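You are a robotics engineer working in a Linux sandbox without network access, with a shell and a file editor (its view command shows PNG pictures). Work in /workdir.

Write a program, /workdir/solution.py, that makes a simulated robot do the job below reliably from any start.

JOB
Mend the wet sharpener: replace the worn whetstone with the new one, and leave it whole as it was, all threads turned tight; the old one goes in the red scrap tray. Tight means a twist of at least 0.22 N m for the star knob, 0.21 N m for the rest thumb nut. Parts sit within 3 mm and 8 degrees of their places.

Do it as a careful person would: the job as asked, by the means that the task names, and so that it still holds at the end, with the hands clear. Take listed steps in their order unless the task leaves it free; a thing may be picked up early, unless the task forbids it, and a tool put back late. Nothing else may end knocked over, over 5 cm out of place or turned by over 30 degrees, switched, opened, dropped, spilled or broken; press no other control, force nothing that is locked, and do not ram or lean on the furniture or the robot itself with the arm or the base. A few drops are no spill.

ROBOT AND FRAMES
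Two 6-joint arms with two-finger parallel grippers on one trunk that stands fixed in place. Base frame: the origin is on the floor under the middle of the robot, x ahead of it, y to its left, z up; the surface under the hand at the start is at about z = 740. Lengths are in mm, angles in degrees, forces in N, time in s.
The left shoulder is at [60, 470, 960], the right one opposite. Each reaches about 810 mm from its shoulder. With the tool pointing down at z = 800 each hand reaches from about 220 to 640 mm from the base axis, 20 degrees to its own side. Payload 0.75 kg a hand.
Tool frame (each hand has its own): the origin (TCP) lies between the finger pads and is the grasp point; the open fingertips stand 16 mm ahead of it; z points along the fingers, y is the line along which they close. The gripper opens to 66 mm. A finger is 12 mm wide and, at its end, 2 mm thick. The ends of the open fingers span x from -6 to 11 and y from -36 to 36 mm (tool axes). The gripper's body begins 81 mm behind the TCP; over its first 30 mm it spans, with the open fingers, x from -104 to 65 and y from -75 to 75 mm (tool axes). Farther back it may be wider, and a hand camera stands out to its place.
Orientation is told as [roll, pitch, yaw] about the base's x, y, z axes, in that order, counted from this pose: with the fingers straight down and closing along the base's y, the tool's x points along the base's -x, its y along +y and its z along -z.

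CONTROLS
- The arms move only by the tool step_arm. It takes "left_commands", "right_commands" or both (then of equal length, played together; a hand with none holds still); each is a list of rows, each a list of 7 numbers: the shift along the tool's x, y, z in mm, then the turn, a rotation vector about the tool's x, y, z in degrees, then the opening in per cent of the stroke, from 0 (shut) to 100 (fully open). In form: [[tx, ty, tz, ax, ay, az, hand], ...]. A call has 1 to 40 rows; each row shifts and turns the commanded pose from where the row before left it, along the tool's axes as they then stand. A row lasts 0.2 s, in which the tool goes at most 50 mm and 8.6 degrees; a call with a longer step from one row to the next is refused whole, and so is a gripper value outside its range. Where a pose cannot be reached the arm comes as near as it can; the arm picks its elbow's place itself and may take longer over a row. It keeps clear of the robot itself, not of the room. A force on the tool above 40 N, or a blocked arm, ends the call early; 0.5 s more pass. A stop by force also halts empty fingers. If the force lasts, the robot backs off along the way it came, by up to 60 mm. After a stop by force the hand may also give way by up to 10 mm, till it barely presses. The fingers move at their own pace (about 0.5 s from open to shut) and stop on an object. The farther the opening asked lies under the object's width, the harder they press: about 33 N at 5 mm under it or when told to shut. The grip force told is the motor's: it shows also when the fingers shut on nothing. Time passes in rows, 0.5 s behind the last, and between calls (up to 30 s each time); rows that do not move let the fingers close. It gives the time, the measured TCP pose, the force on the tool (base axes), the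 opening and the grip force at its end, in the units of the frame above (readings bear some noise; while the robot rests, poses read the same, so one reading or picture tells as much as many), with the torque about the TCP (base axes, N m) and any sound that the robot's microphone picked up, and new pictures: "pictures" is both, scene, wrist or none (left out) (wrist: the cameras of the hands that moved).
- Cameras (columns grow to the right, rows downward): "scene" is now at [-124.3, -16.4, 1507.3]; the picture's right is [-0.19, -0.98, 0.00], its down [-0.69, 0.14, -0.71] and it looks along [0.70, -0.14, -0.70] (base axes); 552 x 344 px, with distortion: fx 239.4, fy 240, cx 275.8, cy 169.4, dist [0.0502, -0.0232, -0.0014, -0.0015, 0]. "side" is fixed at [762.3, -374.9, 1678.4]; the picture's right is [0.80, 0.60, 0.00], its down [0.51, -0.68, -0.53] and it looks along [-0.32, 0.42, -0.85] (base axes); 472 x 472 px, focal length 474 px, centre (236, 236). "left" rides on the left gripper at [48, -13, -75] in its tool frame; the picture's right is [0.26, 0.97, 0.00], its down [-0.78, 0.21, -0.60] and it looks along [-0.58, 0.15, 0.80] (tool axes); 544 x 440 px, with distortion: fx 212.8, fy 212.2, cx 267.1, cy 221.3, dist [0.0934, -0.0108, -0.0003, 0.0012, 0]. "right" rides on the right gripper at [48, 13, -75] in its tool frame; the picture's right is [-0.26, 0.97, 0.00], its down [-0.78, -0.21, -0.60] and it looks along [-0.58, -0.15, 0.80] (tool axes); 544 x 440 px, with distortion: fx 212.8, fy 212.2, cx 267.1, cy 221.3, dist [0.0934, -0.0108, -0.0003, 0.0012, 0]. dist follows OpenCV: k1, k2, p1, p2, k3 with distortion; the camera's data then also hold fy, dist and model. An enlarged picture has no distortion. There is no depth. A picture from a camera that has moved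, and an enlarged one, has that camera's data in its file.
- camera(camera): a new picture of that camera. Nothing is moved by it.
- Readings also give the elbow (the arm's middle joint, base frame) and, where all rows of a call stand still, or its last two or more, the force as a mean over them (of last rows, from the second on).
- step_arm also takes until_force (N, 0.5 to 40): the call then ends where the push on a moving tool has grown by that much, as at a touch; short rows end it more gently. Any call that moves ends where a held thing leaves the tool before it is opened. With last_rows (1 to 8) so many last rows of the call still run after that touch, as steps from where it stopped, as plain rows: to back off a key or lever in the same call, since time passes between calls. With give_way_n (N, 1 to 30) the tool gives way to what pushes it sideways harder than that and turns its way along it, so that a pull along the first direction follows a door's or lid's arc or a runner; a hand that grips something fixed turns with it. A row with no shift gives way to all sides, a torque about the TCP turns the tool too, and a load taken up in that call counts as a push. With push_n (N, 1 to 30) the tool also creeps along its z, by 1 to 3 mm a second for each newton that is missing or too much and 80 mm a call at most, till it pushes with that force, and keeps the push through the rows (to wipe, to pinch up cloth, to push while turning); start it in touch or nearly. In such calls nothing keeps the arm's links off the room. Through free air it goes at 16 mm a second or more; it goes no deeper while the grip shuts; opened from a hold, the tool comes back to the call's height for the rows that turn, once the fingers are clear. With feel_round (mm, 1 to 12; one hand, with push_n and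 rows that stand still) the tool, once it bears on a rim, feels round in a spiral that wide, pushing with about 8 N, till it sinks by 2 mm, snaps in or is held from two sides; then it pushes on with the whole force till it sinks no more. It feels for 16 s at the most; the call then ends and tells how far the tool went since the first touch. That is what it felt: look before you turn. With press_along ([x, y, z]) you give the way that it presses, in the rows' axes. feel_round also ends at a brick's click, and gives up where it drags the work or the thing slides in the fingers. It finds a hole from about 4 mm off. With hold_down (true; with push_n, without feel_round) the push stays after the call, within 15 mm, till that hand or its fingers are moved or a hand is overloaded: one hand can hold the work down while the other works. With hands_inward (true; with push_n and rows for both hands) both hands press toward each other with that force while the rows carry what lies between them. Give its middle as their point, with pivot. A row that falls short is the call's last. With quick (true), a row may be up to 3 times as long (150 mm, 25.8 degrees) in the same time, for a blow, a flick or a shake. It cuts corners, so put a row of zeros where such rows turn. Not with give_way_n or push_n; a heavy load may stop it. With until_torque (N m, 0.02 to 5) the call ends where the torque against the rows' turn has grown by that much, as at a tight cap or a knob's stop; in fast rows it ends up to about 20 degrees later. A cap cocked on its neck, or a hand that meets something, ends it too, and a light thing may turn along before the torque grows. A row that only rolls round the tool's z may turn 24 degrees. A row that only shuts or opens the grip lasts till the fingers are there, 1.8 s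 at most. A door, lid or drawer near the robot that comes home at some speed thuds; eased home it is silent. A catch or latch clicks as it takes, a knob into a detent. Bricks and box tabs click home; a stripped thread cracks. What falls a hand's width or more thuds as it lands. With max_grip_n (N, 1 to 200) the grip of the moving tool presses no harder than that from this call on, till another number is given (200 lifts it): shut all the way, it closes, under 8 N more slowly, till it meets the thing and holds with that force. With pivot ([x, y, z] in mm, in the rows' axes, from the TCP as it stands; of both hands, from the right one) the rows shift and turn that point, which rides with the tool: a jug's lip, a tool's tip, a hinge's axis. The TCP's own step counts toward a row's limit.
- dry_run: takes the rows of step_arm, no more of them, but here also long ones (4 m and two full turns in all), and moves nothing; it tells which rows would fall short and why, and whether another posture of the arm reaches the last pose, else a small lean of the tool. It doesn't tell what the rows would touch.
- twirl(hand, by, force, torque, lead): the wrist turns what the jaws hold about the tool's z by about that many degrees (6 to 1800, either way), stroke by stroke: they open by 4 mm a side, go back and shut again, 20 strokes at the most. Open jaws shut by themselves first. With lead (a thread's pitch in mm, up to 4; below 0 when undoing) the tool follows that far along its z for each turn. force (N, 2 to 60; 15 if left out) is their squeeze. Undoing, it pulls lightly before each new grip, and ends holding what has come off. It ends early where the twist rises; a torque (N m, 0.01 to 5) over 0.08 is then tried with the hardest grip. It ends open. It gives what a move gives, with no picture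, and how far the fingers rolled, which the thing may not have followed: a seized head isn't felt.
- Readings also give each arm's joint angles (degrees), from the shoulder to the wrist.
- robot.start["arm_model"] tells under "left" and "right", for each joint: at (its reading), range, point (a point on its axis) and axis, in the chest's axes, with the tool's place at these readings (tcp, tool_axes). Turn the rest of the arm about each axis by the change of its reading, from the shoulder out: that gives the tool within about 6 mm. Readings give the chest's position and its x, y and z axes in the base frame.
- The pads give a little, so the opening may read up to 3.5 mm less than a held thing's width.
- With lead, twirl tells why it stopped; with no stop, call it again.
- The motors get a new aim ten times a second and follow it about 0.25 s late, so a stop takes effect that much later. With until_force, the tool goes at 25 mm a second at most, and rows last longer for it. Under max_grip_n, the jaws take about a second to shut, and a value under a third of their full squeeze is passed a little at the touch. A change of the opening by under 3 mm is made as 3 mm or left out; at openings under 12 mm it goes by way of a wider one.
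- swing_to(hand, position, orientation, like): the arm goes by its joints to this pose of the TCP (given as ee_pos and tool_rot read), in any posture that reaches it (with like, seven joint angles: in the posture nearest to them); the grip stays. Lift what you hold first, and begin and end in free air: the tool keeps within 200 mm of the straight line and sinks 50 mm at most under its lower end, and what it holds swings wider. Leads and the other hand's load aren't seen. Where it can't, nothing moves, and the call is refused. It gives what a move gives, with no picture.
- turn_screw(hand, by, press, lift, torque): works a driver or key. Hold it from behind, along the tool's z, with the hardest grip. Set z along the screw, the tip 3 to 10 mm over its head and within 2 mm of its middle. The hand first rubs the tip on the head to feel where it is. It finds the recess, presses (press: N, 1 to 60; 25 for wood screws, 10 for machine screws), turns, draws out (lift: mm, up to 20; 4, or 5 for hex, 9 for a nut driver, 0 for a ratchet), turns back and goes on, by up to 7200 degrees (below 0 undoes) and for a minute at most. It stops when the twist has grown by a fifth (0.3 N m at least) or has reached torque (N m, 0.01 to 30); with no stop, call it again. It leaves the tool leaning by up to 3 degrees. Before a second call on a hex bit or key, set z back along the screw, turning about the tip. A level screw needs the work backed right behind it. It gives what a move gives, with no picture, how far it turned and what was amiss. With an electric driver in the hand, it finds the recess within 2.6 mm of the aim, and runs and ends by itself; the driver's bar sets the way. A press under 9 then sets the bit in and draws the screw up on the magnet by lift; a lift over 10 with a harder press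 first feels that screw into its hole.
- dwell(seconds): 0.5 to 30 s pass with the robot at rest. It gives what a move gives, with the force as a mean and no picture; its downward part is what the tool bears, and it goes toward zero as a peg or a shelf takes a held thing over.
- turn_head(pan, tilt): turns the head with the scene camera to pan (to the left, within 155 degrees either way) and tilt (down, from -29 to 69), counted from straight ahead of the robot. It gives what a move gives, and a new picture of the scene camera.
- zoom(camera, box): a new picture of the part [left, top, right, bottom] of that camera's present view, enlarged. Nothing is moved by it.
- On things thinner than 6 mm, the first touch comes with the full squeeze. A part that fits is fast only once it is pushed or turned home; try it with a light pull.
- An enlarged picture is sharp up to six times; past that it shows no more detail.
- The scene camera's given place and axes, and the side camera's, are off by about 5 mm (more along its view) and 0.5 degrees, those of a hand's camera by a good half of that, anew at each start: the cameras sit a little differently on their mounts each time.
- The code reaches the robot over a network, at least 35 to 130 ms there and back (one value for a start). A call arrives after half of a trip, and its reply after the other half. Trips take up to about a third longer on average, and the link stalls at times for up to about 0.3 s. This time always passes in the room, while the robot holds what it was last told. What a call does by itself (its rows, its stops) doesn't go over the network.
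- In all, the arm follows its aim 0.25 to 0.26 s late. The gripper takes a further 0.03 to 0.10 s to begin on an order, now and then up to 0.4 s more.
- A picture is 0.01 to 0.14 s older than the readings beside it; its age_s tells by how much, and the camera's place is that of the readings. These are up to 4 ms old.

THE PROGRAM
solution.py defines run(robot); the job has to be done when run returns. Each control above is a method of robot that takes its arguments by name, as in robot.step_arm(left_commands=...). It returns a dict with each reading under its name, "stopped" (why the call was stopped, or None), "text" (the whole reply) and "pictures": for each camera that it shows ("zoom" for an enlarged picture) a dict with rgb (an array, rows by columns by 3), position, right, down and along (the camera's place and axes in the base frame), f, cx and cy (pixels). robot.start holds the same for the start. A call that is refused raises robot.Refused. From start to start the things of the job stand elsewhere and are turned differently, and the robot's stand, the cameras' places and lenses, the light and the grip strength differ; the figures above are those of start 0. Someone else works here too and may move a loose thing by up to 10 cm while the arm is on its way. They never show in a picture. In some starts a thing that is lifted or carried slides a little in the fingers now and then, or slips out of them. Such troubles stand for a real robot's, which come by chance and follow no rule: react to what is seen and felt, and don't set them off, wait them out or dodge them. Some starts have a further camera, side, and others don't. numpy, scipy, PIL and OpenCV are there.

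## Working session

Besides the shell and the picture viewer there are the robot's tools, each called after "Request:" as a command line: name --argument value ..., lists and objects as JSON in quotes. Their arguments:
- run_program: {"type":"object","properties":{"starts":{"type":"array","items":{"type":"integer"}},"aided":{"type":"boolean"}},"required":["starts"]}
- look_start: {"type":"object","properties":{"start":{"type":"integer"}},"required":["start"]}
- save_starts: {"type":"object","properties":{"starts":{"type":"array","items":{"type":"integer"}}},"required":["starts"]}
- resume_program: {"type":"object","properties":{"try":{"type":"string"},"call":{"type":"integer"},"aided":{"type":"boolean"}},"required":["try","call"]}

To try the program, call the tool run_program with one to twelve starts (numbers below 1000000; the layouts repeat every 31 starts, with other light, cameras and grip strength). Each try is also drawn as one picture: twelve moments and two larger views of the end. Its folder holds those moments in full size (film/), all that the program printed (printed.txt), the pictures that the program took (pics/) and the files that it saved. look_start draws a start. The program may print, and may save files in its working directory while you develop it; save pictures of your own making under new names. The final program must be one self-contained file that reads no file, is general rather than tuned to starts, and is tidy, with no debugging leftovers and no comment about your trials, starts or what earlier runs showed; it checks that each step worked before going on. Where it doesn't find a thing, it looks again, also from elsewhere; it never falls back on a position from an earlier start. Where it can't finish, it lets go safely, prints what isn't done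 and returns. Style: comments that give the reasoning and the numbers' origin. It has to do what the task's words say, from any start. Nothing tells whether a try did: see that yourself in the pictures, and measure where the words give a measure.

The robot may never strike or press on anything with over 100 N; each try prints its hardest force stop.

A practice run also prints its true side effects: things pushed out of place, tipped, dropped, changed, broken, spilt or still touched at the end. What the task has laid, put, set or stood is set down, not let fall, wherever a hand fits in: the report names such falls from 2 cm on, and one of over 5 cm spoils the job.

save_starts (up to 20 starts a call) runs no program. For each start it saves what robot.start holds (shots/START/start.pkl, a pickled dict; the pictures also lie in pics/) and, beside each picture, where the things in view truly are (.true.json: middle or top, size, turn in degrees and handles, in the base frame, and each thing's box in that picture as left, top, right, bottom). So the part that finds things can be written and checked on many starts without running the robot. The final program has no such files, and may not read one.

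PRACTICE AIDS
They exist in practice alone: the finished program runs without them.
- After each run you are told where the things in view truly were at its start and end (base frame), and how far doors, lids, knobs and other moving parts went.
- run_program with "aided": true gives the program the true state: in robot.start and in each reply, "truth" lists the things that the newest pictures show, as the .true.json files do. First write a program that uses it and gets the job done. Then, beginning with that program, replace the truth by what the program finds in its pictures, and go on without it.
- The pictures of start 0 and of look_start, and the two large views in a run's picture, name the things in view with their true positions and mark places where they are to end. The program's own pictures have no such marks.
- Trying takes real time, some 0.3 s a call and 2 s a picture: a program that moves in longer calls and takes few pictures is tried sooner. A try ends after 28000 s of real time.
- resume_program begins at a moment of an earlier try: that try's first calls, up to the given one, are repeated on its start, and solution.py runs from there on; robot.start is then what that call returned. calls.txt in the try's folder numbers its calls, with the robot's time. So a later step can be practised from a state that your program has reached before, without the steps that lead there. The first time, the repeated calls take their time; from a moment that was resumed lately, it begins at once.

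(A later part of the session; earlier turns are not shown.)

```bash
cd /workdir && cat src/5_*.py src/6_*.py
```

```text
# ----------------------------------------------------------------------------------------- arms

class Linkage:
    """An arm's geometry in the base frame; the sizes are those of robot.start["arm_model"].
    With all six joints at zero the arm stands straight up."""

    LINKS = np.array([ORIGIN, (59.55, 0, 300), 300 * EZ, ORIGIN, ORIGIN, 199.74 * EZ])
    UPPER_ARM, FOREARM, HAND = length(LINKS[[1, 2, 5]])
    CRANK = np.degrees(np.arctan2(LINKS[1, 0], LINKS[1, 2]))
    LOW, HIGH = np.array([(-175, -104, 2, -175, -105, -175), (175, 70, 178, 175, 126, 175)])

    def __init__(self, sign, chest):
        self.sign, self.shoulder = sign, np.add(chest, (60, 470 * sign, 0))
        self.axes = np.array([-sign * EZ, EY, EY, -sign * EZ, EY, -sign * EZ])
        # Here, ahead of its shoulder, the hand neither hides the board nor hinders the other.
        self.idle = self.joints(down(self.shoulder + (200, 70 * sign, 80)))

    def frames(self, q):
        T = frame(place=self.shoulder)
        for angle, axis, link in zip(q, self.axes, self.LINKS):
            yield T
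            R = turn(angle * axis)
            T = T @ frame(R, R @ link)
        yield T

    def pose(self, q):
        return list(self.frames(q))[-1]

    def slope(self, q, point=ORIGIN):
        """The shift of a point of the tool, and its turn, per degree of each joint."""
        *joints, tool = self.frames(q)
        axes = np.array([T[:3, :3] @ axis for T, axis in zip(joints, self.axes)])
        arms = apply(tool, point) - np.array(joints)[:, :3, 3]
        return np.hstack([np.radians(np.cross(axes, arms)), axes]).T

    def levers(self, q, point=ORIGIN):
        """The lever (m) with which a weight at that point bears on each joint."""
        return -np.degrees(self.slope(q, point)[2]) / 1000

    def wrist(self, tool):
        """The wrist's middle as seen from the shoulder."""
        return tool[:3, 3] - self.HAND * tool[:3, 2] - self.shoulder

    def joints(self, tool):
        """The joint angles for a pose, with the elbow up."""
        wrist, a, b = self.wrist(tool), self.UPPER_ARM, self.FOREARM
        bend = np.arccos(np.clip((wrist @ wrist - a * a - b * b) / (2 * a * b), -1, 1))
        lift = (np.arctan2(wrist[2], length(wrist[:2]))
                + np.arctan2(b * np.sin(bend), a + b * np.cos(bend)))
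        shoulder, elbow = 90 - np.degrees(lift) - self.CRANK, np.degrees(bend) + self.CRANK
        R = (turn(heading(wrist) * EZ) @ turn((shoulder + elbow) * EY)).T @ tool[:3, :3]
        return np.array([-self.sign * heading(wrist), shoulder, elbow, -self.sign * heading(R[:, 2]),
                         np.degrees(np.arccos(np.clip(R[2, 2], -1, 1))),
                         -self.sign * heading((-R[2, 0], R[2, 1]))])


class Drive:
    """Moves an arm's joints to given angles.

    A soft joint with friction stays put while its command lies within some play of it, and is
    dragged along beyond that. So a command runs ahead of its joint by the play, and above it by
    the droop under the arm's weight and the load. What this leaves over is learnt as it goes.
    """

    # In degrees, and degrees per m of lever; from how the readings follow small steps.
    PLAY = np.array([0.28, 0.16, 0.28, 0.16, 0.13, 0.27])
    PLAY_PER_LEVER = np.array([0, 1.1, 0.46, 0, 0, 0])
    DROOP_PER_LEVER = np.array([0, 2.7, 0.48, 5.2, 3.6, 0])
    STIFFNESS = np.array([3, 3, 2.8, 1, 1.5, 0.5])      # N m per degree
    JITTER = 0.5        # each new command lands about this far (mm) from where it is sent
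    STROKE = 66

    def __init__(self, robot, side):
        self.robot, self.side = robot, side
        self.arm = Linkage(1 if side == "left" else -1, robot.start["chest position"])
        self.opening, self.weight, self.load_point = self.STROKE, 0, ORIGIN
        self.bias, self.extra_play = np.zeros(6), np.zeros(6)
        self.read(robot.start)
        self.restart()

    def read(self, reply):
        self.reply, self.gap = reply, reply[self.side + "_finger_gap"]
        roll, pitch, yaw = reply[self.side + "_tool_rot"]
        tool = frame(turn(yaw * EZ) @ turn(pitch * EY) @ turn(roll * EX) @ DOWN,
                     reply[self.side + "_ee_pos"])
        # Joints and pose are both rounded to 0.1; each is the sharper in other directions.
        q = np.delete(reply[self.side + "_joint angles"], 2)
        self.q, _ = kalman(q, np.eye(6), self.arm.slope(q), offset(tool, self.arm.pose(q)),
                           variances(3 * [2], 3 * [1]))
        self.twist = tool[:3, 2] @ reply[self.side + "_ft_torque"]

    def restart(self):
        """At the start and after a stop the command is not told; it must be about the one that
        keeps the arm where it is. Its error is a rigid move about where it stands now."""
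        self.command = self.aim(self.q, 0)
        self.anchor = self.command[:3, 3]
        self.doubt = variances(3 * [3], 3 * [0.4], 6 * [0.12], 6 * [0.07])

    def play(self, q):
        return self.PLAY + self.PLAY_PER_LEVER * np.abs(self.arm.levers(q)) + self.extra_play

    def aim(self, q, way):
        """The command that leaves the joints at q when they come this way (1, -1, or 0: idle)."""
        droop = (self.DROOP_PER_LEVER * self.arm.levers(q)
                 + self.weight * self.arm.levers(q, self.load_point) / self.STIFFNESS)
        return self.arm.pose(q - droop - self.bias + way * self.play(q))

    def row(self, shift=ORIGIN, spin=ORIGIN):
        self.command = self.command @ frame(turn(spin), shift)
        return [*map(float, shift), *map(float, spin), 100 * self.opening / self.STROKE]

    def rows_to(self, aim):
        """Rows to that command, within a row's limits of 50 mm and 8.6 degrees."""
        count = int((length(offset(aim, self.command).reshape(2, 3)) / (49, 8.5)).max()) + 1
        for left in range(count, 0, -1):
            step = inverse(self.command) @ aim
            yield self.row(step[:3, 3] / left, turn_vector(step[:3, :3]) / left)

    def run(self, rows, **options):
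        """Play the rows. Returns why the robot stopped early, if it did."""
        for first in range(0, len(rows), 40):
            self.read(self.robot.step_arm(**{self.side + "_commands": rows[first:first + 40]},
                                          **options))
            if self.reply["stopped"]:
                self.restart()
                break
        return self.reply["stopped"]

    def follow(self, path, free=True, **options):
        """Go through the joint angles of the path, about a row each. Only a move through free
        air tells anything about the arm itself."""
        start, q, way, rows = self.q, self.q, np.zeros(6), []
        for goal in path:
            moving = np.abs(goal - q) > 0.04        # less is lost in the readings' rounding
            q, way = np.where(moving, goal, q), np.where(moving, np.sign(goal - q), way)
            rows += self.rows_to(self.aim(q, way))
        stopped = self.run(rows, **options)
        if stopped:
            raise Trouble(stopped)
        if free:
            self.learn(q, way, np.abs(q - start))

    def learn(self, expected, way, distance):
        """Share the joints' miss out among the command's error, their bias and their play."""
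        miss, slipped = self.q - expected, (way == 0) & (np.abs(self.q - expected) > 0.12)
        way = np.where(slipped, np.sign(miss), way)
        miss += slipped * way * self.play(expected)
        rigid = np.eye(6)
        rigid[:3, 3:] = np.radians(np.cross(np.eye(3), self.command[:3, 3] - self.anchor)).T
        gearing = np.linalg.pinv(self.arm.slope(expected), 1e-4)
        slope = np.hstack([gearing @ rigid, np.eye(6), -np.diag(way)])
        # The straighter the arm, the farther its joints turn for the command's jitter.
        scatter = np.hypot(0.1, self.JITTER * length(gearing[:, :3]))
        # The bias wanders with the posture, and a miss far beyond the usual means it has jumped.
        jump = np.maximum(np.abs(miss) - 3 * scatter, 0)
        self.doubt += variances(np.zeros(6), 0.02 + 0.004 * np.minimum(distance, 25) + jump / 2,
                                6 * [0.01])
        noise = variances(np.where(way == 0, 99, scatter))
        change, self.doubt = kalman(np.zeros(18), self.doubt, slope, miss, noise)
        self.command = shifted(self.command, change[:6], self.anchor)
        # Larger misses than these come from touching something, not from the joints.
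        self.bias = np.clip(self.bias + change[6:12], -1.5, 1.5)
        self.extra_play = np.clip(self.extra_play + change[12:], -0.12, 0.4)

    def relax(self, **options):
        """Put the commands in the middle of the play, where the joints hold best."""
        self.follow([self.q], free=False, **options)

    def picture(self):
        self.relax(pictures="wrist")
        return self.reply["pictures"][self.side]

    def bear(self, weight, point=ORIGIN):
        self.weight, self.load_point = weight, point
        self.relax()

    def set_jaws(self, opening):
        self.opening = opening
        self.run([self.row()])

    def roll(self, angle, step=24, **options):
        """Turn the last joint alone, clockwise as seen from behind the tool."""
        count = int(np.ceil(abs(angle) / step))
        return self.run([self.row(spin=angle / count * EZ) for _ in range(count)], **options)


class Hand:
    """An arm that moves in the sharpener's frame, calibrated by its own camera.

    The calibration has 18 numbers: the errors of the six joint readings, of the camera's mount
    (shift and turn) and of the sharpener's place before the robot (shift and turn).
    """

    REACH = 593         # from shoulder to wrist; at 606 the arm is straight and cannot steer
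    EASY = 575          # farther out, each row's jitter lets the hand bob by several mm

    def __init__(self, robot, side, bench):
        self.drive, self.bench = Drive(robot, side), bench
        self.arm = self.drive.arm
        self.mount = inverse(self.arm.pose(self.drive.q)) @ View(robot.start["pictures"][side]).told
        self.errors = np.zeros(18)
        self.doubt = variances(3 * [1], 3 * [2], 3 * [3], 3 * [0.5], 3 * [10], 0.2, 0.2, 1)
        self.knows_fingers = self.calibrated = False
        # The part in the hand, and its pose in the tool's frame: as gripped, and as last seen.
        self.held = self.gripped = self.inhand = None

    # ---- where the hand is

    def base(self, errors):
        return shifted(self.bench.robot_base, errors[12:], ORIGIN)

    def pose_at(self, q, errors):
        return self.base(errors) @ self.arm.pose(q + errors[:6])

    def eye(self, errors):
        return shifted(self.mount, errors[6:12], self.mount[:3, 3])

    def camera(self, errors):
        return self.pose_at(self.drive.q, errors) @ self.eye(errors)

    @property
    def tool(self):
        return self.pose_at(self.drive.q, self.errors)

    @property
    def point(self):
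        """The point of the tool that has to be exact: a held part's base, else the pads."""
        return self.inhand[:3, 3] if self.held else PADS

    def joints(self, tool):
        q = self.arm.joints(inverse(self.base(self.errors)) @ tool) - self.errors[:6]
        return (q + 180) % 360 - 180

    def wrist(self, tool):
        return self.arm.wrist(inverse(self.base(self.errors)) @ tool)

    def within_reach(self, tool):
        """The pose, leaned toward the shoulder by as much as the arm needs to get there. Each
        degree gives 3.5 mm. Threads bear about 3 degrees, so from 2 on the arm stretches too."""
        axis = self.bench.robot_base[:3, :3] @ unit(np.cross(self.wrist(tool), EZ))
        pivot = apply(tool, self.point)
        reach = self.REACH + np.clip(0.7 * (length(self.wrist(tool)) - self.REACH - 7), 0, 7)
        for _ in range(60):
            excess = length(self.wrist(tool)) - reach
            if excess < 0.05:
                break
            tool = shifted(tool, np.r_[ORIGIN, axis * min(excess / 3.5, 3)], pivot)
        return tool

    def strain(self, tool, part, rise, reliefs):
        """How awkward it is to hold the part with the tool there and to lift it by rise; infinite
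        if that is out of reach, or if the hand would come too near to something."""
        slack = 3 if self.held else 0       # a grip never comes out quite as it was planned
        stretch = length(self.wrist(up(tool, rise)))
        if stretch > self.REACH + 12 + slack:       # up to there, a lean makes up for it
            return np.inf
        tool = self.within_reach(tool) if stretch > self.REACH else tool
        q, points = self.joints(tool), apply(up(tool, slack), hand_points(part.opening))
        tight, roomy = (relief.clearance(points) < 0 for relief in reliefs)
        if tight or np.minimum(q - self.arm.LOW, self.arm.HIGH - q).min() < 8 - slack:
            return np.inf
        # The camera looks along the tool's -x, and had best face the sharpener.
        averted = 1 + unit(tool[:2, 0]) @ unit((MIDDLE - tool[:3, 3])[:2])
        cramped = max(0, 260 - length(self.wrist(tool)[:2])) / 15
        # A finger in a stone's bore cannot keep far from the spindle, but should miss it.
        grazing = 8 - length(points[points[:, 2] < SPINDLE_TOP + slack, :2]).min(initial=8)
        return (tilt(tool) / 10 + 1.2 * averted + 3 * roomy + cramped + abs(q[5]) / 200
                + max(0, stretch - 550) / 20 + max(0, stretch - self.REACH) + grazing / 3)

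    # ---- looking

    def riders(self):
        """The fingers and what they hold."""
        held = [Body(self.held.shapes, self.inhand)] if self.held else []
        return [body.moved(self.tool) for body in [fingers(self.drive.gap), *held]]

    def learn(self, predict, seen, noise):
        """Correct the calibration by a pose that was seen; predict gives it for any errors."""
        before = self.errors
        for _ in range(2):
            expected = predict(self.errors)
            slope = np.transpose([offset(predict(self.errors + 0.01 * e), expected) / 0.01
                                  for e in np.eye(18)])
            self.errors, doubt = kalman(before, self.doubt, slope, offset(seen, expected)
                                        + slope @ (self.errors - before), noise)
        self.doubt = doubt

    def see_fingers(self, view):
        """The fingertips fix the camera's place on the gripper."""
        view.pose = self.eye(self.errors)
        shifts = [frame(place=p) for p in lattice(*3 * [spaced(-9, 9, 1.5)])]
        pose, found = fit(view, finger_ends(self.drive.gap), [], shifts,
                          variances(3 * [3], 3 * [0.02]))
        if found.share > 0.7:
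            def pads(camera):
                return frame(place=apply(inverse(camera), PADS))
            self.learn(lambda errors: pads(self.eye(errors)), pads(inverse(pose) @ view.pose),
                       variances(0.2, 0.2, 0.3, 3 * [1]))
            self.knows_fingers = True

    def look(self):
        """Take a picture, and calibrate the hand by what it shows of the sharpener."""
        view = View(self.drive.picture())
        if not self.knows_fingers and not self.held:
            self.see_fingers(view)
        # The errors change a little with the posture.
        self.doubt += variances(6 * [0.03], np.zeros(6), 3 * [0.2], ORIGIN)
        view.pose = self.camera(self.errors)
        landmarks = self.bench.landmarks()
        others = self.riders() + [p for p in self.bench.lying(self.held) if p not in landmarks]
        if self.calibrated:
            found = aim_camera(view, landmarks, others, 0, variances(3 * [3], 3 * [1]))
        else:
            found = aim_camera(view, landmarks, others, 7, variances(3 * [8], 3 * [2]))
        if found.share > 0.55 and found.count > 60:
            self.learn(self.camera, view.pose, found.covariance + variances(3 * [0.15], 3 * [0.04]))
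            self.calibrated = True
        view.pose = self.camera(self.errors)
        return view

    def see_held(self, view):
        """Find how the part sits in the fingers. One picture tells its distance badly, so it is
        taken to be where it was gripped, unless it has clearly slid down or swivelled."""
        if not self.holds():
            raise Trouble(f"the {self.held.name} has slipped out of the fingers")
        tool, axes = self.tool, np.kron(np.eye(2), self.tool[:3, :3])
        body = Body(self.held.shapes, tool @ self.gripped)
        firm = axes @ variances(0.7, 0.4, 0.7, 0.7, 1, 2 if self.held.tight else 1) @ axes.T

        def trial(changes, covariance):
            moves = [shifted(np.eye(4), change, apply(tool, PADS)) for change in changes]
            return fit(view, body, self.riders()[:1], moves, covariance)

        pose, found = trial(lattice([0], [0], spaced(-9, 1.5, 1.5), [0], [0], [0]),
                            firm + variances(0, 0, 4, ORIGIN))
        if found.share < 0.55:
            changes = lattice(spaced(-6, 6, 1.5), [0], spaced(-3, 9, 1.5), [0],
                              spaced(-12, 12, 4), [0])
            other, loose = trial(changes @ axes.T, axes @ variances(4, 1, 5, 2, 8, 3) @ axes.T)
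            if loose.share > 0.75:
                pose, found = other, loose
        if found.share < 0.45:      # it may not stand out against a shadow
            return
        if (length(offset(pose, body.pose).reshape(2, 3)) > (3, 4)).any():
            self.gripped = inverse(tool) @ pose
        else:
            pose, _ = trial([np.zeros(6)], firm)
        self.inhand = inverse(tool) @ pose

    # ---- moving

    def straight(self, start, goal, step):
        """Joint angles along a straight line, eased at both ends; step is the top speed per row."""
        change, pivot = offset(goal, start, self.point), apply(start, self.point)
        count = max(length(change[:3]) / step, length(change[3:]) / 6)
        return [self.joints(self.within_reach(shifted(start, share * change, pivot)))
                for share in eased(count)]

    def move(self, goal, step=12, free=True):
        self.drive.follow(self.straight(self.tool, goal, step), free)

    def miss(self, goal):
        return offset(self.within_reach(goal), self.tool, self.point)

    def settle(self, goal, tolerance):
        """Go to a pose in free air, and correct till the point is that near to its place."""
        far = 0
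        for _ in range(8):
            miss = self.miss(goal)
            # Height and lean matter less, and a stretched arm cannot keep them any better.
            if length(miss[:2]) < tolerance and abs(miss[2]) < 2.2 and length(miss[3:]) < 1.2:
                return
            far = far + 1 if length(miss[:3]) > 5 else 0
            if far > 4:
                raise Trouble("something holds the hand back")
            self.move(goal, step=6)

    def slide(self, line, start, end, step):
        """Take the tool from one height over a pose to another, where something may guide or
        stop its load. Tells whether it kept up; 3.5 mm of lag press with about 10 N."""
        for goal in (up(line, height) for height in spaced(start, end, step)[1:]):
            for _ in range(3):      # jitter alone can leave it behind, but not time after time
                self.move(goal, step=3, free=False)
                if np.sign(end - start) * self.miss(goal)[2] < 3.5:
                    break
            else:
                return False
        return True

    def travel(self, goal):
        """Go up, across and straight down to the goal, as low as clears everything."""
        start, relief = self.tool, self.bench.relief(self.held, 14, [SPINDLE])
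        points = hand_points(self.drive.gap if self.held else Drive.STROKE)
        if self.held:
            points = np.vstack([points, apply(self.inhand, self.held.points)])
        for level in np.arange(min(start[2, 3], goal[2, 3]), 400, 10):
            first, last = (up(T, max(0, level - T[2, 3])) for T in (start, goal))
            a, b = (self.joints(self.within_reach(T)) for T in (first, last))
            count = max(length(last[:3, 3] - first[:3, 3]) / 40, np.abs(b - a)[3:].max() / 8)
            across = [a + share * (b - a) for share in eased(count)]
            if all(relief.clearance(apply(self.pose_at(q, self.errors), points)) > 12
                   for q in across):
                self.drive.follow(self.straight(start, first, 25) + across)
                if last[2, 3] > goal[2, 3]:
                    self.move(goal, step=20)
                return
        raise GiveUp("there is no free way for the hand")

    def withdraw(self):
        self.travel(self.pose_at(self.arm.idle, self.errors))

    # ---- holding

    def shut_on(self, part):
        self.drive.set_jaws(0)
        if abs(self.drive.gap - part.width) > 3.5:
            self.drive.set_jaws(part.opening)
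            raise Trouble(f"the fingers missed the {part.name}")

    def take(self, part, grip):
        self.shut_on(part)
        self.gripped = self.inhand = inverse(self.tool) @ part.pose
        self.gripped[1, 3] = inverse(grip)[1, 3]        # the pads have centred it
        self.held, part.untouched = part, False
        self.drive.bear(part.weight, apply(self.inhand, part.middle))

    def holds(self):
        return self.held and abs(self.drive.gap - self.held.width) < 5

    def let_go(self):
        """Leave the weight to what is under the part, so that the arm doesn't spring, and open."""
        part, self.held = self.held, None
        part.pose = self.tool @ self.inhand
        self.drive.bear(0)
        self.drive.set_jaws(part.opening)
```

```bash
cd /workdir && cat src/7_*.py
```

```text
# ------------------------------------------------------------------------------------ the bench

MOVED = 110         # someone may move a loose thing by up to 10 cm


def merit(fitted):
    """The points of a fit that found an edge, less a part of those that did not."""
    _, found = fitted
    return found.count * found.share


class Bench:
    """What is known of the sharpener and the loose things round it."""

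    def __init__(self, robot):
        self.robot = robot
        # The base frame's pose: level, and as the head's camera with its mounting error has it.
        self.robot_base = self.head_base = None
        self.scene = None
        self.feeder, self.rest = make_feeder(), make_rest()
        self.nuts = [make_nut("left", POSTS[0]), make_nut("right", POSTS[1])]
        self.knob, self.flange = make_knob(), make_flange()
        self.worn, self.new, self.tray = make_worn_stone(), make_new_stone(), make_tray()
        self.in_the_way = [self.feeder, *self.nuts, self.rest, self.knob, self.flange]
        self.parts = [*self.in_the_way, self.worn, self.new, self.tray]
        self.fixtures = [SHARPENER, LEAFLET]

    def lying(self, but):
        return [part for part in self.parts if part is not but and part.pose is not None]

    def landmarks(self):
        return [SHARPENER, SPINDLE, *(part for part in self.parts if part.untouched)]

    def relief(self, but, margin, more=()):
        return Relief([*self.fixtures, *more, *self.lying(but)], margin)

    def free_poses(self, part, spots, turns, margin=4, reserved=()):
        """Spot by spot, the poses in which the part would lie clear of all else, on the board or
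        the housing."""
        ground, margins = self.relief(part, 0), self.relief(part, margin, reserved)
        for (x, y, _), level in zip(spots, ground.under(spots)):
            for pose in (at(x, y, level) @ turned for turned in turns if level in (0, DECK)):
                points = apply(pose, part.points)
                if margins.under(points).max() <= level and (ground.under(points) == level).mean() > 0.8:
                    yield pose

    def stands(self, part, sign):
        """Free places for the part, each with a price for its distance from the part's usual
        stand on that side."""
        usual = np.array([*part.stand, 0]) * (1, sign, 1)
        ways = lattice(spaced(-240, 240, 4), spaced(-200, 200, 8), [0])
        turns = [at(yaw=yaw) for yaw in range(0, 360 if part.period == 360 else 1, 90)]
        # The stands of the larger parts that are still to come off are kept free.
        reserved = [Body(other.shapes, at(other.stand[0], sign * other.stand[1]))
                    for other in (self.rest, self.flange) if other.untouched and other is not part]
        poses = self.free_poses(part, usual + ways[np.argsort(length(ways))], turns, 4, reserved)
        return [(length(pose[:2, 3] - usual[:2]) / 3, pose @ spin)
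                for pose in islice(poses, 250) for spin in part.spins]

    def stands_free(self, part):
        """Whether the part stands upright where it is in nothing's way."""
        spot, yaw = part.pose[:3, 3], heading(part.pose[:, 0])
        return any(length(offset(pose, part.pose)) < 5
                   for pose in self.free_poses(part, spot[None], [at(yaw=yaw)], 0))

    # ---- finding things

    def find_sharpener(self):
        """Fix the sharpener's frame by the head's camera. The robot faces the table, so the
        search covers what the arms can reach, with the board at about the height of the table."""
        for pan, tilt_down in ((0, 50), (20, 45), (-20, 55)):
            view = View(self.robot.turn_head(pan=pan, tilt=tilt_down)["pictures"]["scene"])
            guesses = likely_poses(view, SHARPENER.shapes, np.array([430, 0, BOARD_HEIGHT]),
                                   (180, 330), [at(yaw=yaw) for yaw in range(-24, 25, 6)],
                                   lambda turned, places: BOARD_HEIGHT)
            pose, found = max((fit(view, Body(SHARPENER.shapes, guess), [], [np.eye(4)],
                                   variances(10, 10, 5, 0.4, 0.4, 3)) for guess in guesses),
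                              key=lambda result: result[1].count)
            if found.share < 0.4:
                continue
            self.scene, self.head_base = view, inverse(pose)
            view.pose = self.head_base @ view.told
            close = self.overview(MIDDLE, (200, 420))
            found = aim_camera(close, self.landmarks(), [], 1, variances(3 * [5], 3 * [0.4]))
            if found.share > 0.45:
                self.head_base = close.pose @ inverse(close.told)
                self.robot_base = inverse(upright(inverse(self.head_base)))
                return
        raise GiveUp("the sharpener is not to be seen")

    def overview(self, centre, span):
        """An enlarged picture from the head, of the table within span of the centre."""
        corners = self.scene.project(centre * (1, 1, 0) + lattice(*zip(-np.array(span), span), (0, 90)))
        box = np.clip([corners.min(0), corners.max(0)], 0, self.scene.size).astype(int)
        view = View(self.robot.zoom(camera="scene", box=box.ravel().tolist())["pictures"]["zoom"])
        view.pose = self.head_base @ view.told
        return view

    def fit_near(self, view, part, believed, riders):
        """The part's pose and its match, within some millimetres of the believed pose."""
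        yaws = ((-8, 0, 8) if toppled(believed) else spaced(-36, 36, 9) if part.period == 72
                else (-4, 0, 4) if part.period else (0,))

        def trial(pose, spread, lean):
            shifts = (spaced(-2 * s, 2 * s, 1.5) if s > 1 else [0] for s in spread)
            moves = [shifted(np.eye(4), np.array([*shift, 0, 0, yaw]), pose[:3, 3])
                     for *shift, yaw in lattice(*shifts, yaws)]
            return fit(view, Body(part.shapes, pose), self.cover(part, riders), moves,
                       variances(spread, lean, lean, max(yaws) + 0.1))

        # One picture tells a small thing's distance badly. So it is taken to be centred on its
        # spindle or stud, or to lie on what is under it, unless that fits clearly worse.
        pose = part.levelled(believed)
        if part.guided(pose):
            pose[:2, 3], spread = part.seat[:2, 3], (0.5, 0.5, 3)
        else:
            ground = np.median(self.relief(part, 0).under(apply(pose, part.points)))
            pose, spread = up(pose, ground - part.lowest(pose)), (3, 3, 0.8)
        pose, found = trial(pose, spread, 1)
        if found.share < 0.75:
            other, loose = trial(believed, (3, 3, 2), 3)
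            if loose.share > found.share + 0.2:
                return other, loose
        return pose, found

    def locate(self, view, part, riders=()):
        return self.accept(part, *self.fit_near(view, part, part.pose, riders), 0.5)

    def candidates(self, view, part, centre, span, riders=(), raised=0):
        """Fits of the part within span of the centre, best first. Once it has been handled, it
        may lie in any way on whatever is there, or be on its seat."""
        relief, others = self.relief(part, 0), self.cover(part, riders)
        feet = part.points[::len(part.points) // 100 + 1]

        def support(turned, places):
            points = apply(turned, feet)
            ground = relief.under((places[:, None] + points).reshape(-1, 3))
            return (ground.reshape(len(places), -1) - points[:, 2]).max(1) + raised

        step = np.clip(np.degrees(4 * view.pixel_size(centre) / part.radius), 4, 15)
        fits = []
        for lie in part.lies[:1] if part.pose is None else part.lies:
            period = part.period if tilt(lie) < 1 else 360
            turns = [at(yaw=yaw) @ lie for yaw in np.arange(0, period or 1, step if part.period else 15)]
            covariance = variances(6, 6, 3, 4, 4, 5 if period else 0.1)
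            fits += [fit(view, Body(part.shapes, guess), others, [np.eye(4)], covariance, (9, 5, 3))
                     for guess in likely_poses(view, part.shapes, centre, span, turns, support)]
        if part.pose is not None and part.seat is not None and (abs(part.seat[:2, 3] - centre[:2]) < span).all():
            fits.append(self.fit_near(view, part, up(part.seat, 3), riders))
        for twin in (nut for nut in self.nuts if part in self.nuts and nut is not part):
            fits = [one for one in fits if length((one[0] - twin.pose)[:2, 3]) > twin.radius]
        return sorted(fits, key=merit, reverse=True)

    def board_candidates(self, part, raised=0):
        """As candidates, from the head: on each half of the board and the table round it."""
        fits = [one for centre in np.array([(20.0, 220, 0), (20, -220, 0)]) for one in
                self.candidates(self.overview(centre, (210, 260)), part, centre, (180, 230), (), raised)]
        return sorted(fits, key=merit, reverse=True)

    def choose(self, part, fits, share=0.55, count=14):
        return bool(fits) and self.accept(part, *fits[0], share, count)

    def any_moved(self, view, place, held, riders):
        """Whether the tray or the waiting stone, if near the place, is found to have been moved."""
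        for thing in (self.tray, self.new):
            centre = thing.pose[:3, 3]
            near = length(centre - place[:3, 3]) < thing.radius + held.radius + MOVED
            if near and thing is not held and not self.locate(view, thing, riders):
                # It may just be out of sight, so only a clear match counts.
                self.choose(thing, self.candidates(view, thing, centre, 2 * [MOVED], riders), 0.7, 50)
            if length(thing.pose[:3, 3] - centre) > 8:
                return True
        return False

    def cover(self, part, riders):
        return [*riders, SHARPENER, SPINDLE, *self.lying(part)]

    @staticmethod
    def accept(part, pose, found, share, count=14):
        if found.share < share or found.count < count:
            return False
        # A slight tilt is the match's error: the part stands on something level.
        level = part.levelled(pose)
        part.pose = pose if length(offset(pose, level)[3:]) > 3 else level
        return True

    def search_board(self, part, raised=0):
        if not self.choose(part, self.board_candidates(part, raised)):
            raise Trouble(f"the {part.name} is not to be seen")

    def find_new_stone(self):
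        self.search_board(self.new, BATTENS.top)
        self.fixtures.append(Body([BATTENS], at(*self.new.pose[:2, 3])))
```

```bash
cd /workdir && cat src/8_*.py
```

```text
# -------------------------------------------------------------------------------------- the job

PITCH = 1.25        # of the M8 threads
LOOSE = 7           # a nut or the knob is free, and rests on its thread's start, this far up
STROKE = 288        # four lobes of the knob; the wrist has 350 degrees
# A bore catches its pin from about 1.2 mm off. After a miss, the aim goes round in two rings,
# each beginning along the tool's x, where its camera is least sure.
RETRIES = [(0, 0), (0, 0), (1.4, 0), (-1.4, 0), (0, 1.3), (0, -1.3),
           (2.6, 0), (-2.6, 0), (1.4, 2), (-1.4, -2), (1.4, -2), (-1.4, 2)]


class Job:
    def __init__(self, robot):
        self.bench = Bench(robot)
        self.hands = [Hand(robot, side, self.bench) for side in ("left", "right")]
        self.hand = None        # the one over the board; the other waits
        self.part = None        # the one that it works on

    def steps(self):
        """The steps in the leaflet's order, each as its words, its method and any arguments."""
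        bench = self.bench
        yield "find the sharpener", self.survey
        yield "find the scrap tray", bench.search_board, bench.tray
        yield "find the new stone", bench.find_new_stone
        for hand in self.hands:
            yield f"calibrate the {hand.drive.side} hand", self.calibrate, hand
        for part in bench.in_the_way:
            yield f"take off the {part.name}", self.lay_aside, part
        yield "put the worn stone in the scrap tray", self.scrap, bench.worn
        for part in [bench.new, *reversed(bench.in_the_way)]:
            if part.tight:
                yield f"fit and tighten the {part.name}", self.fasten, part
            else:
                yield f"fit the {part.name}", self.refit, part

    def persist(self, words, method, *arguments):
        for attempt in range(6):
            try:
                if attempt:
                    self.recover()
                return method(*arguments)
            except Trouble as trouble:
                print(f"Trying to {words}: {trouble}.")
        raise GiveUp("no attempt worked")

    def recover(self):
        """After a trouble, lay aside what the hand holds for a fresh grip; else get it clear, and
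        see afresh where and how the part lies."""
        hand, part = self.hand, self.part
        if hand and hand.holds():
            # If no stand will do, it goes back where it came from.
            self.put(part, lambda hand: self.stands(part)(hand) + [(99, part.pose)])
            return
        if hand and hand.held:
            hand.let_go()
        elif hand:
            hand.drive.set_jaws(np.clip(hand.drive.gap + 8, hand.drive.opening, Drive.STROKE))
        if hand:
            hand.move(up(hand.tool, 30), free=False)
        if part:
            self.search(part)

    def finish(self):
        """Leave both hands empty and clear of the work."""
        hand = self.hand
        if hand and not hand.holds():
            self.part = None
        try:
            if hand and (hand.held or hand.drive.opening == 0):
                self.persist("let go", self.recover)
        except GiveUp:
            if hand.held:       # lower it till something bears it
                hand.slide(hand.tool, 0, TABLE - hand.tool[2, 3], 4)
                hand.let_go()
        self.use(None)

    # ---- getting ready

    def survey(self):
        for drive in (hand.drive for hand in self.hands):
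            way = drive.arm.idle - drive.q
            drive.follow([drive.q + share * way for share in eased(np.abs(way).max() / 4)])
        self.bench.find_sharpener()

    def use(self, hand):
        if self.hand not in (None, hand):
            self.hand.withdraw()
        self.hand = hand

    def calibrate(self, hand):
        """Look at the sharpener from well above it. Turning the hand between the looks tells the
        errors of the arm from those of the camera's mount."""
        self.use(hand)
        for x, y, z, yaw in ((-80, 100, 235, -35), (-90, 20, 220, 25), (-10, 140, 215, -90)):
            hand.travel(down((x, y * hand.arm.sign, z), yaw * hand.arm.sign))
            hand.look()
        if not (hand.calibrated and hand.knows_fingers):
            raise Trouble("its camera does not make out the sharpener and the fingers")

    # ---- choosing hand, grip and place
    # Places are given as a function of the hand: a list of prices and poses, cheapest first.

    def stands(self, part):
        return lambda hand: self.bench.stands(part, hand.arm.sign)

    def clearings(self, part, lie, places):
        """Places all over the board for the part to lie like that, priced by how well a hand
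        could go on from there: to turn it farther up, or else to take it to the places."""
        reliefs, places = self.reliefs(part), lru_cache(places)
        if toppled(lie):
            onward = [(hand, grip) for hand, grip in product(self.hands, part.turning)
                      if max((T @ grip)[2, 2] for T in (lie, part.next_lie(lie))) < -0.6]
        else:
            onward = [(hand, grip) for hand, grip in product(self.hands, part.grips)
                      if self.best_place(hand, part, grip, places(hand), reliefs)[0] < np.inf]
        spots = lattice(spaced(-90, 150, 24), spaced(-360, 360, 24), [0])
        turns = [at(yaw=yaw) @ lie for yaw in range(0, 360, 30)]
        priced = [(min(hand.strain(pose @ grip, part, 6, reliefs) for hand, grip in onward), pose)
                  for pose in self.bench.free_poses(part, spots, turns, 6) if onward]
        priced = sorted((pair for pair in priced if pair[0] < np.inf), key=lambda pair: pair[0])
        return lambda hand: priced

    def reliefs(self, part):
        held = self.hand and self.hand.held
        return [self.bench.relief(part, margin) for margin in (0 if held else 2, 9)]

    def best_place(self, hand, part, grip, places, reliefs):
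        best, choice = np.inf, None
        for price, pose in places:
            if price > best:
                break
            price += hand.strain(pose @ grip, part, part.guided(pose) + 6, reliefs)
            if price < best:
                best, choice = price, pose
        return best, choice

    def plan(self, part, places):
        """The hand and the grip that best take the part to one of the places; None if neither
        hand reaches both ends. The part's pose is spun to the like-looking one that is meant."""
        reliefs, best, choice = self.reliefs(part), np.inf, None
        starts = [(0, part.pose @ spin) for spin in part.spins]
        places = lru_cache(places)
        for hand, grip in product(self.hands, part.turning if toppled(part.pose) else part.grips):
            price, start = self.best_place(hand, part, grip, starts, reliefs)
            if price < best:
                price += self.best_place(hand, part, grip, places(hand), reliefs)[0]
                price += hand is not self.hand
            if price < best:
                best, choice, part.pose = price, (hand, grip), start
        return choice

    # ---- finding a part

    def regard(self, part, distance, span):
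        """Point a hand at the part's place from that far, and tell what may be the part."""
        centre = apply(part.pose, part.middle)
        centre[2] = self.bench.relief(part, 6).under(centre[None])[0] + part.middle[2]
        reliefs = self.reliefs(None)
        tools = [down(centre, yaw, pitch) @ frame(place=-distance * EZ)
                 for yaw in range(0, 360, 30) for pitch in range(-40, 41, 10)]
        hand, tool = min(product(self.hands, tools), key=lambda pair: (
            pair[0].strain(pair[1], part, 0, reliefs) + 3 * (pair[0] is not self.hand)))
        self.use(hand)
        hand.drive.opening = Drive.STROKE
        hand.travel(tool)
        return self.bench.candidates(hand.look(), part, centre, 2 * [span], hand.riders())

    def search(self, part):
        """Find a part that has fallen or been moved: roughly from high over its last place, or
        else from the head; then from close by, which shows how it lies."""
        last = part.pose
        for from_head in (False, True):
            if from_head:
                self.use(None)
            fits = self.bench.board_candidates(part) if from_head else self.regard(part, 170, MOVED)
            fits = [pose for pose, found in fits if found.share > 0.5]
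            for _ in range(3):
                if not fits:
                    break
                part.pose = fits[0]
                fits = [pose for pose in fits if length((pose - part.pose)[:2, 3]) > 20]
                if self.bench.choose(part, self.regard(part, min(170, 30 + 2 * part.radius), 20)):
                    return
            part.pose = last
        raise Trouble(f"the {part.name} is not to be seen")

    def find(self, part):
        """Tells whether the part showed where the hand is, without a search."""
        if self.bench.locate(self.hand.look(), part, self.hand.riders()):
            return True
        self.search(part)
        return False

    # ---- carrying

    def hover(self, part, places):
        """Bring a hand over the part, till it lies where the grip was planned. Returns that."""
        self.part = part
        for _ in range(4):
            choice = self.plan(part, places)
            if choice is None:
                return None
            hand, grip = choice
            self.use(hand)
            hand.drive.opening = part.opening
            hand.travel(up(part.pose @ grip, part.height + 12))
            if self.find(part):
                miss = hand.miss(up(part.pose @ grip, part.height + 12))
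                if (length(miss.reshape(2, 3)) < 9).all():
                    return grip
        raise Trouble("it does not lie where it was seen")

    def pick(self, part, places):
        """Take the part and lift it free. False if no hand can take it to the places."""
        if part.threaded:
            self.undo(part)
        grip = self.hover(part, places)
        if grip is None:
            return False
        hand = self.hand
        hand.settle(up(part.pose @ grip, part.height + 6), 1.5)
        if not hand.slide(part.pose @ grip, part.height + 6, 4, 12):
            raise Trouble("the fingers came down on something")
        if not self.bench.locate(hand.look(), part, hand.riders()):
            raise Trouble("it is not between the fingers")
        hand.settle(part.pose @ grip, 0.9)
        hand.take(part, grip)
        start = hand.tool
        if not hand.slide(start, 0, part.guided(part.pose) + 7, 5):
            hand.move(start, free=False)
            hand.let_go()
            part.threaded = bool(part.tight and part.guided(part.pose))
            raise Trouble("it does not come free")
        return True

    def approach(self, part, places):
        """Bring the held part over the best of the places, and return that. Over the board it
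        stays higher than any loose thing till a look has shown that none has been moved."""
        hand = self.hand
        for _ in range(4):
            _, place = self.best_place(hand, part, inverse(hand.inhand), places(hand),
                                       self.reliefs(part))
            if place is None:
                break
            height = max(part.guided(place) + 14, 45 - place[2, 3])
            hand.travel(up(place @ inverse(hand.inhand), height))
            view = hand.look()
            hand.see_held(view)
            if place[2, 3] >= DECK or not self.bench.any_moved(view, place, part, hand.riders()):
                return place
        raise Trouble("the hand cannot get it there as it holds it")

    def put(self, part, places):
        """Set the held part down at the best of the places, and see where it has come to lie."""
        hand = self.hand
        place = self.approach(part, places)
        depth = part.guided(place)
        for retry in RETRIES if depth else RETRIES[:2]:
            aim = frame(place=apply(at(yaw=heading(hand.tool[:, 0])), (*retry, 0))) @ place
            hand.settle(up(aim @ inverse(hand.inhand), depth + 5), 1.5)
            if depth:
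                hand.see_held(hand.look())
                hand.settle(up(aim @ inverse(hand.inhand), depth + 4), 0.8)
            # The last step presses lightly, so that the part surely stands before it is let go.
            line = aim @ inverse(hand.inhand)
            hand.slide(line, depth + 4, -1.5, 3.5)
            if hand.miss(line)[2] > (-2.5 if depth else -4):
                break
            hand.slide(hand.tool, 0, hand.miss(line)[2] + depth + 6, 5)
        else:
            raise Trouble("it does not go down into its place")
        hand.let_go()
        hand.slide(hand.tool, 0, part.height + 12, 15)
        self.find(part)

    def bring(self, part, places):
        """Tells whether a hand could take the part to one of the places, and has done so."""
        if not self.pick(part, places):
            return False
        self.put(part, places)
        return True

    def carry(self, part, places):
        """Bring the part to the places, if need be by way of others: a toppled one is turned up
        a quarter turn at a time, and from a clearing another grip or hand may reach farther."""
        for _ in range(7):
            lie = part.lie_at(part.pose)[0]
            if toppled(lie):
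                if self.bring(part, self.clearings(part, part.next_lie(lie), places)):
                    continue
            elif self.bring(part, places):
                if not toppled(part.pose):
                    return
                continue
            if not self.bring(part, self.clearings(part, lie if toppled(lie) else np.eye(4), places)):
                break
        raise GiveUp(f"neither hand can bring the {part.name} to its place")

    def lay_aside(self, part):
        if not self.bench.stands_free(part):
            self.carry(part, self.stands(part))

    def scrap(self, part):
        tray = self.bench.tray
        self.carry(part, lambda hand: [(0, up(tray.pose, TRAY_FLOOR) @ spin) for spin in part.spins])
        inside = apply(inverse(tray.pose), part.pose[:3, 3])
        if np.abs(inside[:2]).max() > 26 or tilt(part.pose) > 6:
            raise Trouble("it does not lie flat in the tray")

    def refit(self, part):
        place = up(part.seat, LOOSE if part.tight else 0)
        self.carry(part, lambda hand: [(0, place @ spin) for spin in part.spins])
        miss = offset(part.pose, place)
        if length(miss[:3]) > 2.8 or tilt(part.pose) > 4 or part.period == 360 and abs(miss[5]) > 6:
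            raise Trouble("it does not sit in its place")

    def fasten(self, part):
        if not part.threaded:
            self.refit(part)
        self.tighten(part)

    # ---- threads

    def over_thread(self, part):
        """Bring a hand round the part, with its wrist in the middle of its range. Returns the
        tool's pose there; it is the same at any height of the part, as the pads are long enough."""
        centre = up(part.seat, min(part.grips, key=tilt)[2, 3])[:3, 3]
        # The hand at work keeps on, unless it would be much stretched and the other one less so.
        hand = min(self.hands, key=lambda hand: (
            max(Hand.EASY, length(hand.wrist(down(centre)))) + 2 * (hand is not self.hand)))
        self.part = part

        def axis():
            yaws = heading(part.pose[:, 0]) + 90 + np.arange(0, 360, 36)
            poses = [hand.within_reach(down(centre, yaw)) for yaw in yaws]
            return min(poses, key=lambda pose: abs(hand.joints(pose)[5]))

        def go_over():
            self.use(hand)
            hand.drive.opening = part.opening
            hand.travel(up(axis(), part.height + 12))

        go_over()
        if not self.find(part):
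            go_over()
        if length((part.pose - part.seat)[:2, 3]) > 3 or toppled(part.pose):
            part.threaded = False
            raise Trouble("it is not on its thread")
        if tilt(axis()) > 6:
            raise GiveUp(f"neither hand can stand straight over the {part.name}")
        hand.settle(up(axis(), part.height + 8), 1.5)
        if not hand.slide(axis(), part.height + 8, 2, 12):
            raise Trouble("the fingers came down on something")
        hand.look()
        part.untouched = False
        return axis()

    def angle(self, axis):
        """How far the hand is turned about the thread."""
        hand = self.hand
        return hand.arm.sign * (hand.joints(axis) - hand.drive.q)[5]

    def wind(self, axis, angle):
        """Turn the open hand to that angle about the thread, and centre it there."""
        hand = self.hand
        if length(hand.wrist(axis)) > Hand.EASY:        # or a finger may dip beside the tool rest
            hand.move(up(axis @ at(yaw=self.angle(axis)), 6), free=False)
        if hand.drive.roll(angle - self.angle(axis), until_torque=0.25):
            raise Trouble("a finger caught on something")
        hand.settle(axis @ at(yaw=angle), 1.0)

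    def stroke(self, part, axis, way, **options):
        """One turn of the wrist with the part. Tells whether the twist ended it."""
        drive = self.hand.drive
        self.wind(axis, -way * STROKE / 2)
        self.hand.shut_on(part)
        stopped = drive.roll(way * STROKE, **options)
        if abs(drive.gap - part.width) > 5:
            raise Trouble("it has slipped out of the fingers")
        drive.set_jaws(part.opening)
        return stopped

    def risen(self, part, axis):
        """How far the part stands over its seat, as seen from just above it."""
        self.wind(axis, 0)
        self.hand.slide(axis, 0, part.height + 12, 15)
        self.find(part)
        rise = (part.pose - part.seat)[2, 3]
        part.threaded = rise < LOOSE - 2
        return rise

    def undo(self, part):
        axis = self.over_thread(part)
        turns = max(0, part.seat[2, 3] + LOOSE - part.pose[2, 3]) / PITCH + 1
        for _ in range(int(np.ceil(turns * 360 / STROKE))):
            self.stroke(part, axis, -1)
        part.pose = at(*part.seat[:3, 3] + LOOSE * EZ, heading(part.pose[:, 0]))
        self.risen(part, axis)
        if part.threaded:
            raise Trouble("it has not come up its thread")

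    def tighten(self, part):
        axis = self.over_thread(part)
        hand, drive = self.hand, self.hand.drive
        # A stop comes a quarter of a second late, so the last turn before the seat goes slowly.
        # In quick rows the wrist's own drag can show as 0.12 N m.
        part.threaded = True
        quick = ((part.pose - part.seat)[2, 3] / PITCH - 0.8) * 360 / STROKE
        for count in range(int(quick) + 5):
            if self.stroke(part, axis, 1, step=24 if count + 1 < quick else 8, until_torque=0.22):
                break
        # Grip afresh with room to turn on, a whole number of the knob's lobes back.
        self.wind(axis, self.angle(axis) % 72 - 72)
        drive.roll(-6)
        drive.roll(6, step=2)
        friction, twists = drive.twist, []
        hand.shut_on(part)
        # The twist grows by about 0.02 N m a degree, till the pads slip at about 0.35.
        while len(twists) < 25 and max(twists, default=0) < 1.5 * part.tight:
            drive.roll(2)
            twists.append(friction - drive.twist)
        drive.relax()
        drive.set_jaws(part.opening)
        part.pose = at(*part.seat[:3, 3], heading(part.pose[:, 0]))
        if self.risen(part, axis) > 2.5 or max(twists) < 1.15 * part.tight:
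            raise Trouble("it is not tight on its seat")


def run(robot):
    job = Job(robot)
    steps = list(job.steps())
    try:
        while steps:
            job.persist(*steps[0])
            steps.pop(0)
    except (GiveUp, robot.Refused) as reason:
        print(f"Giving up: {reason}. Not done: {'; '.join(step[0] for step in steps)}.")
    try:
        job.finish()
    except (GiveUp, Trouble, robot.Refused) as reason:
        print(f"The hand is not clear of the work: {reason}.")
```

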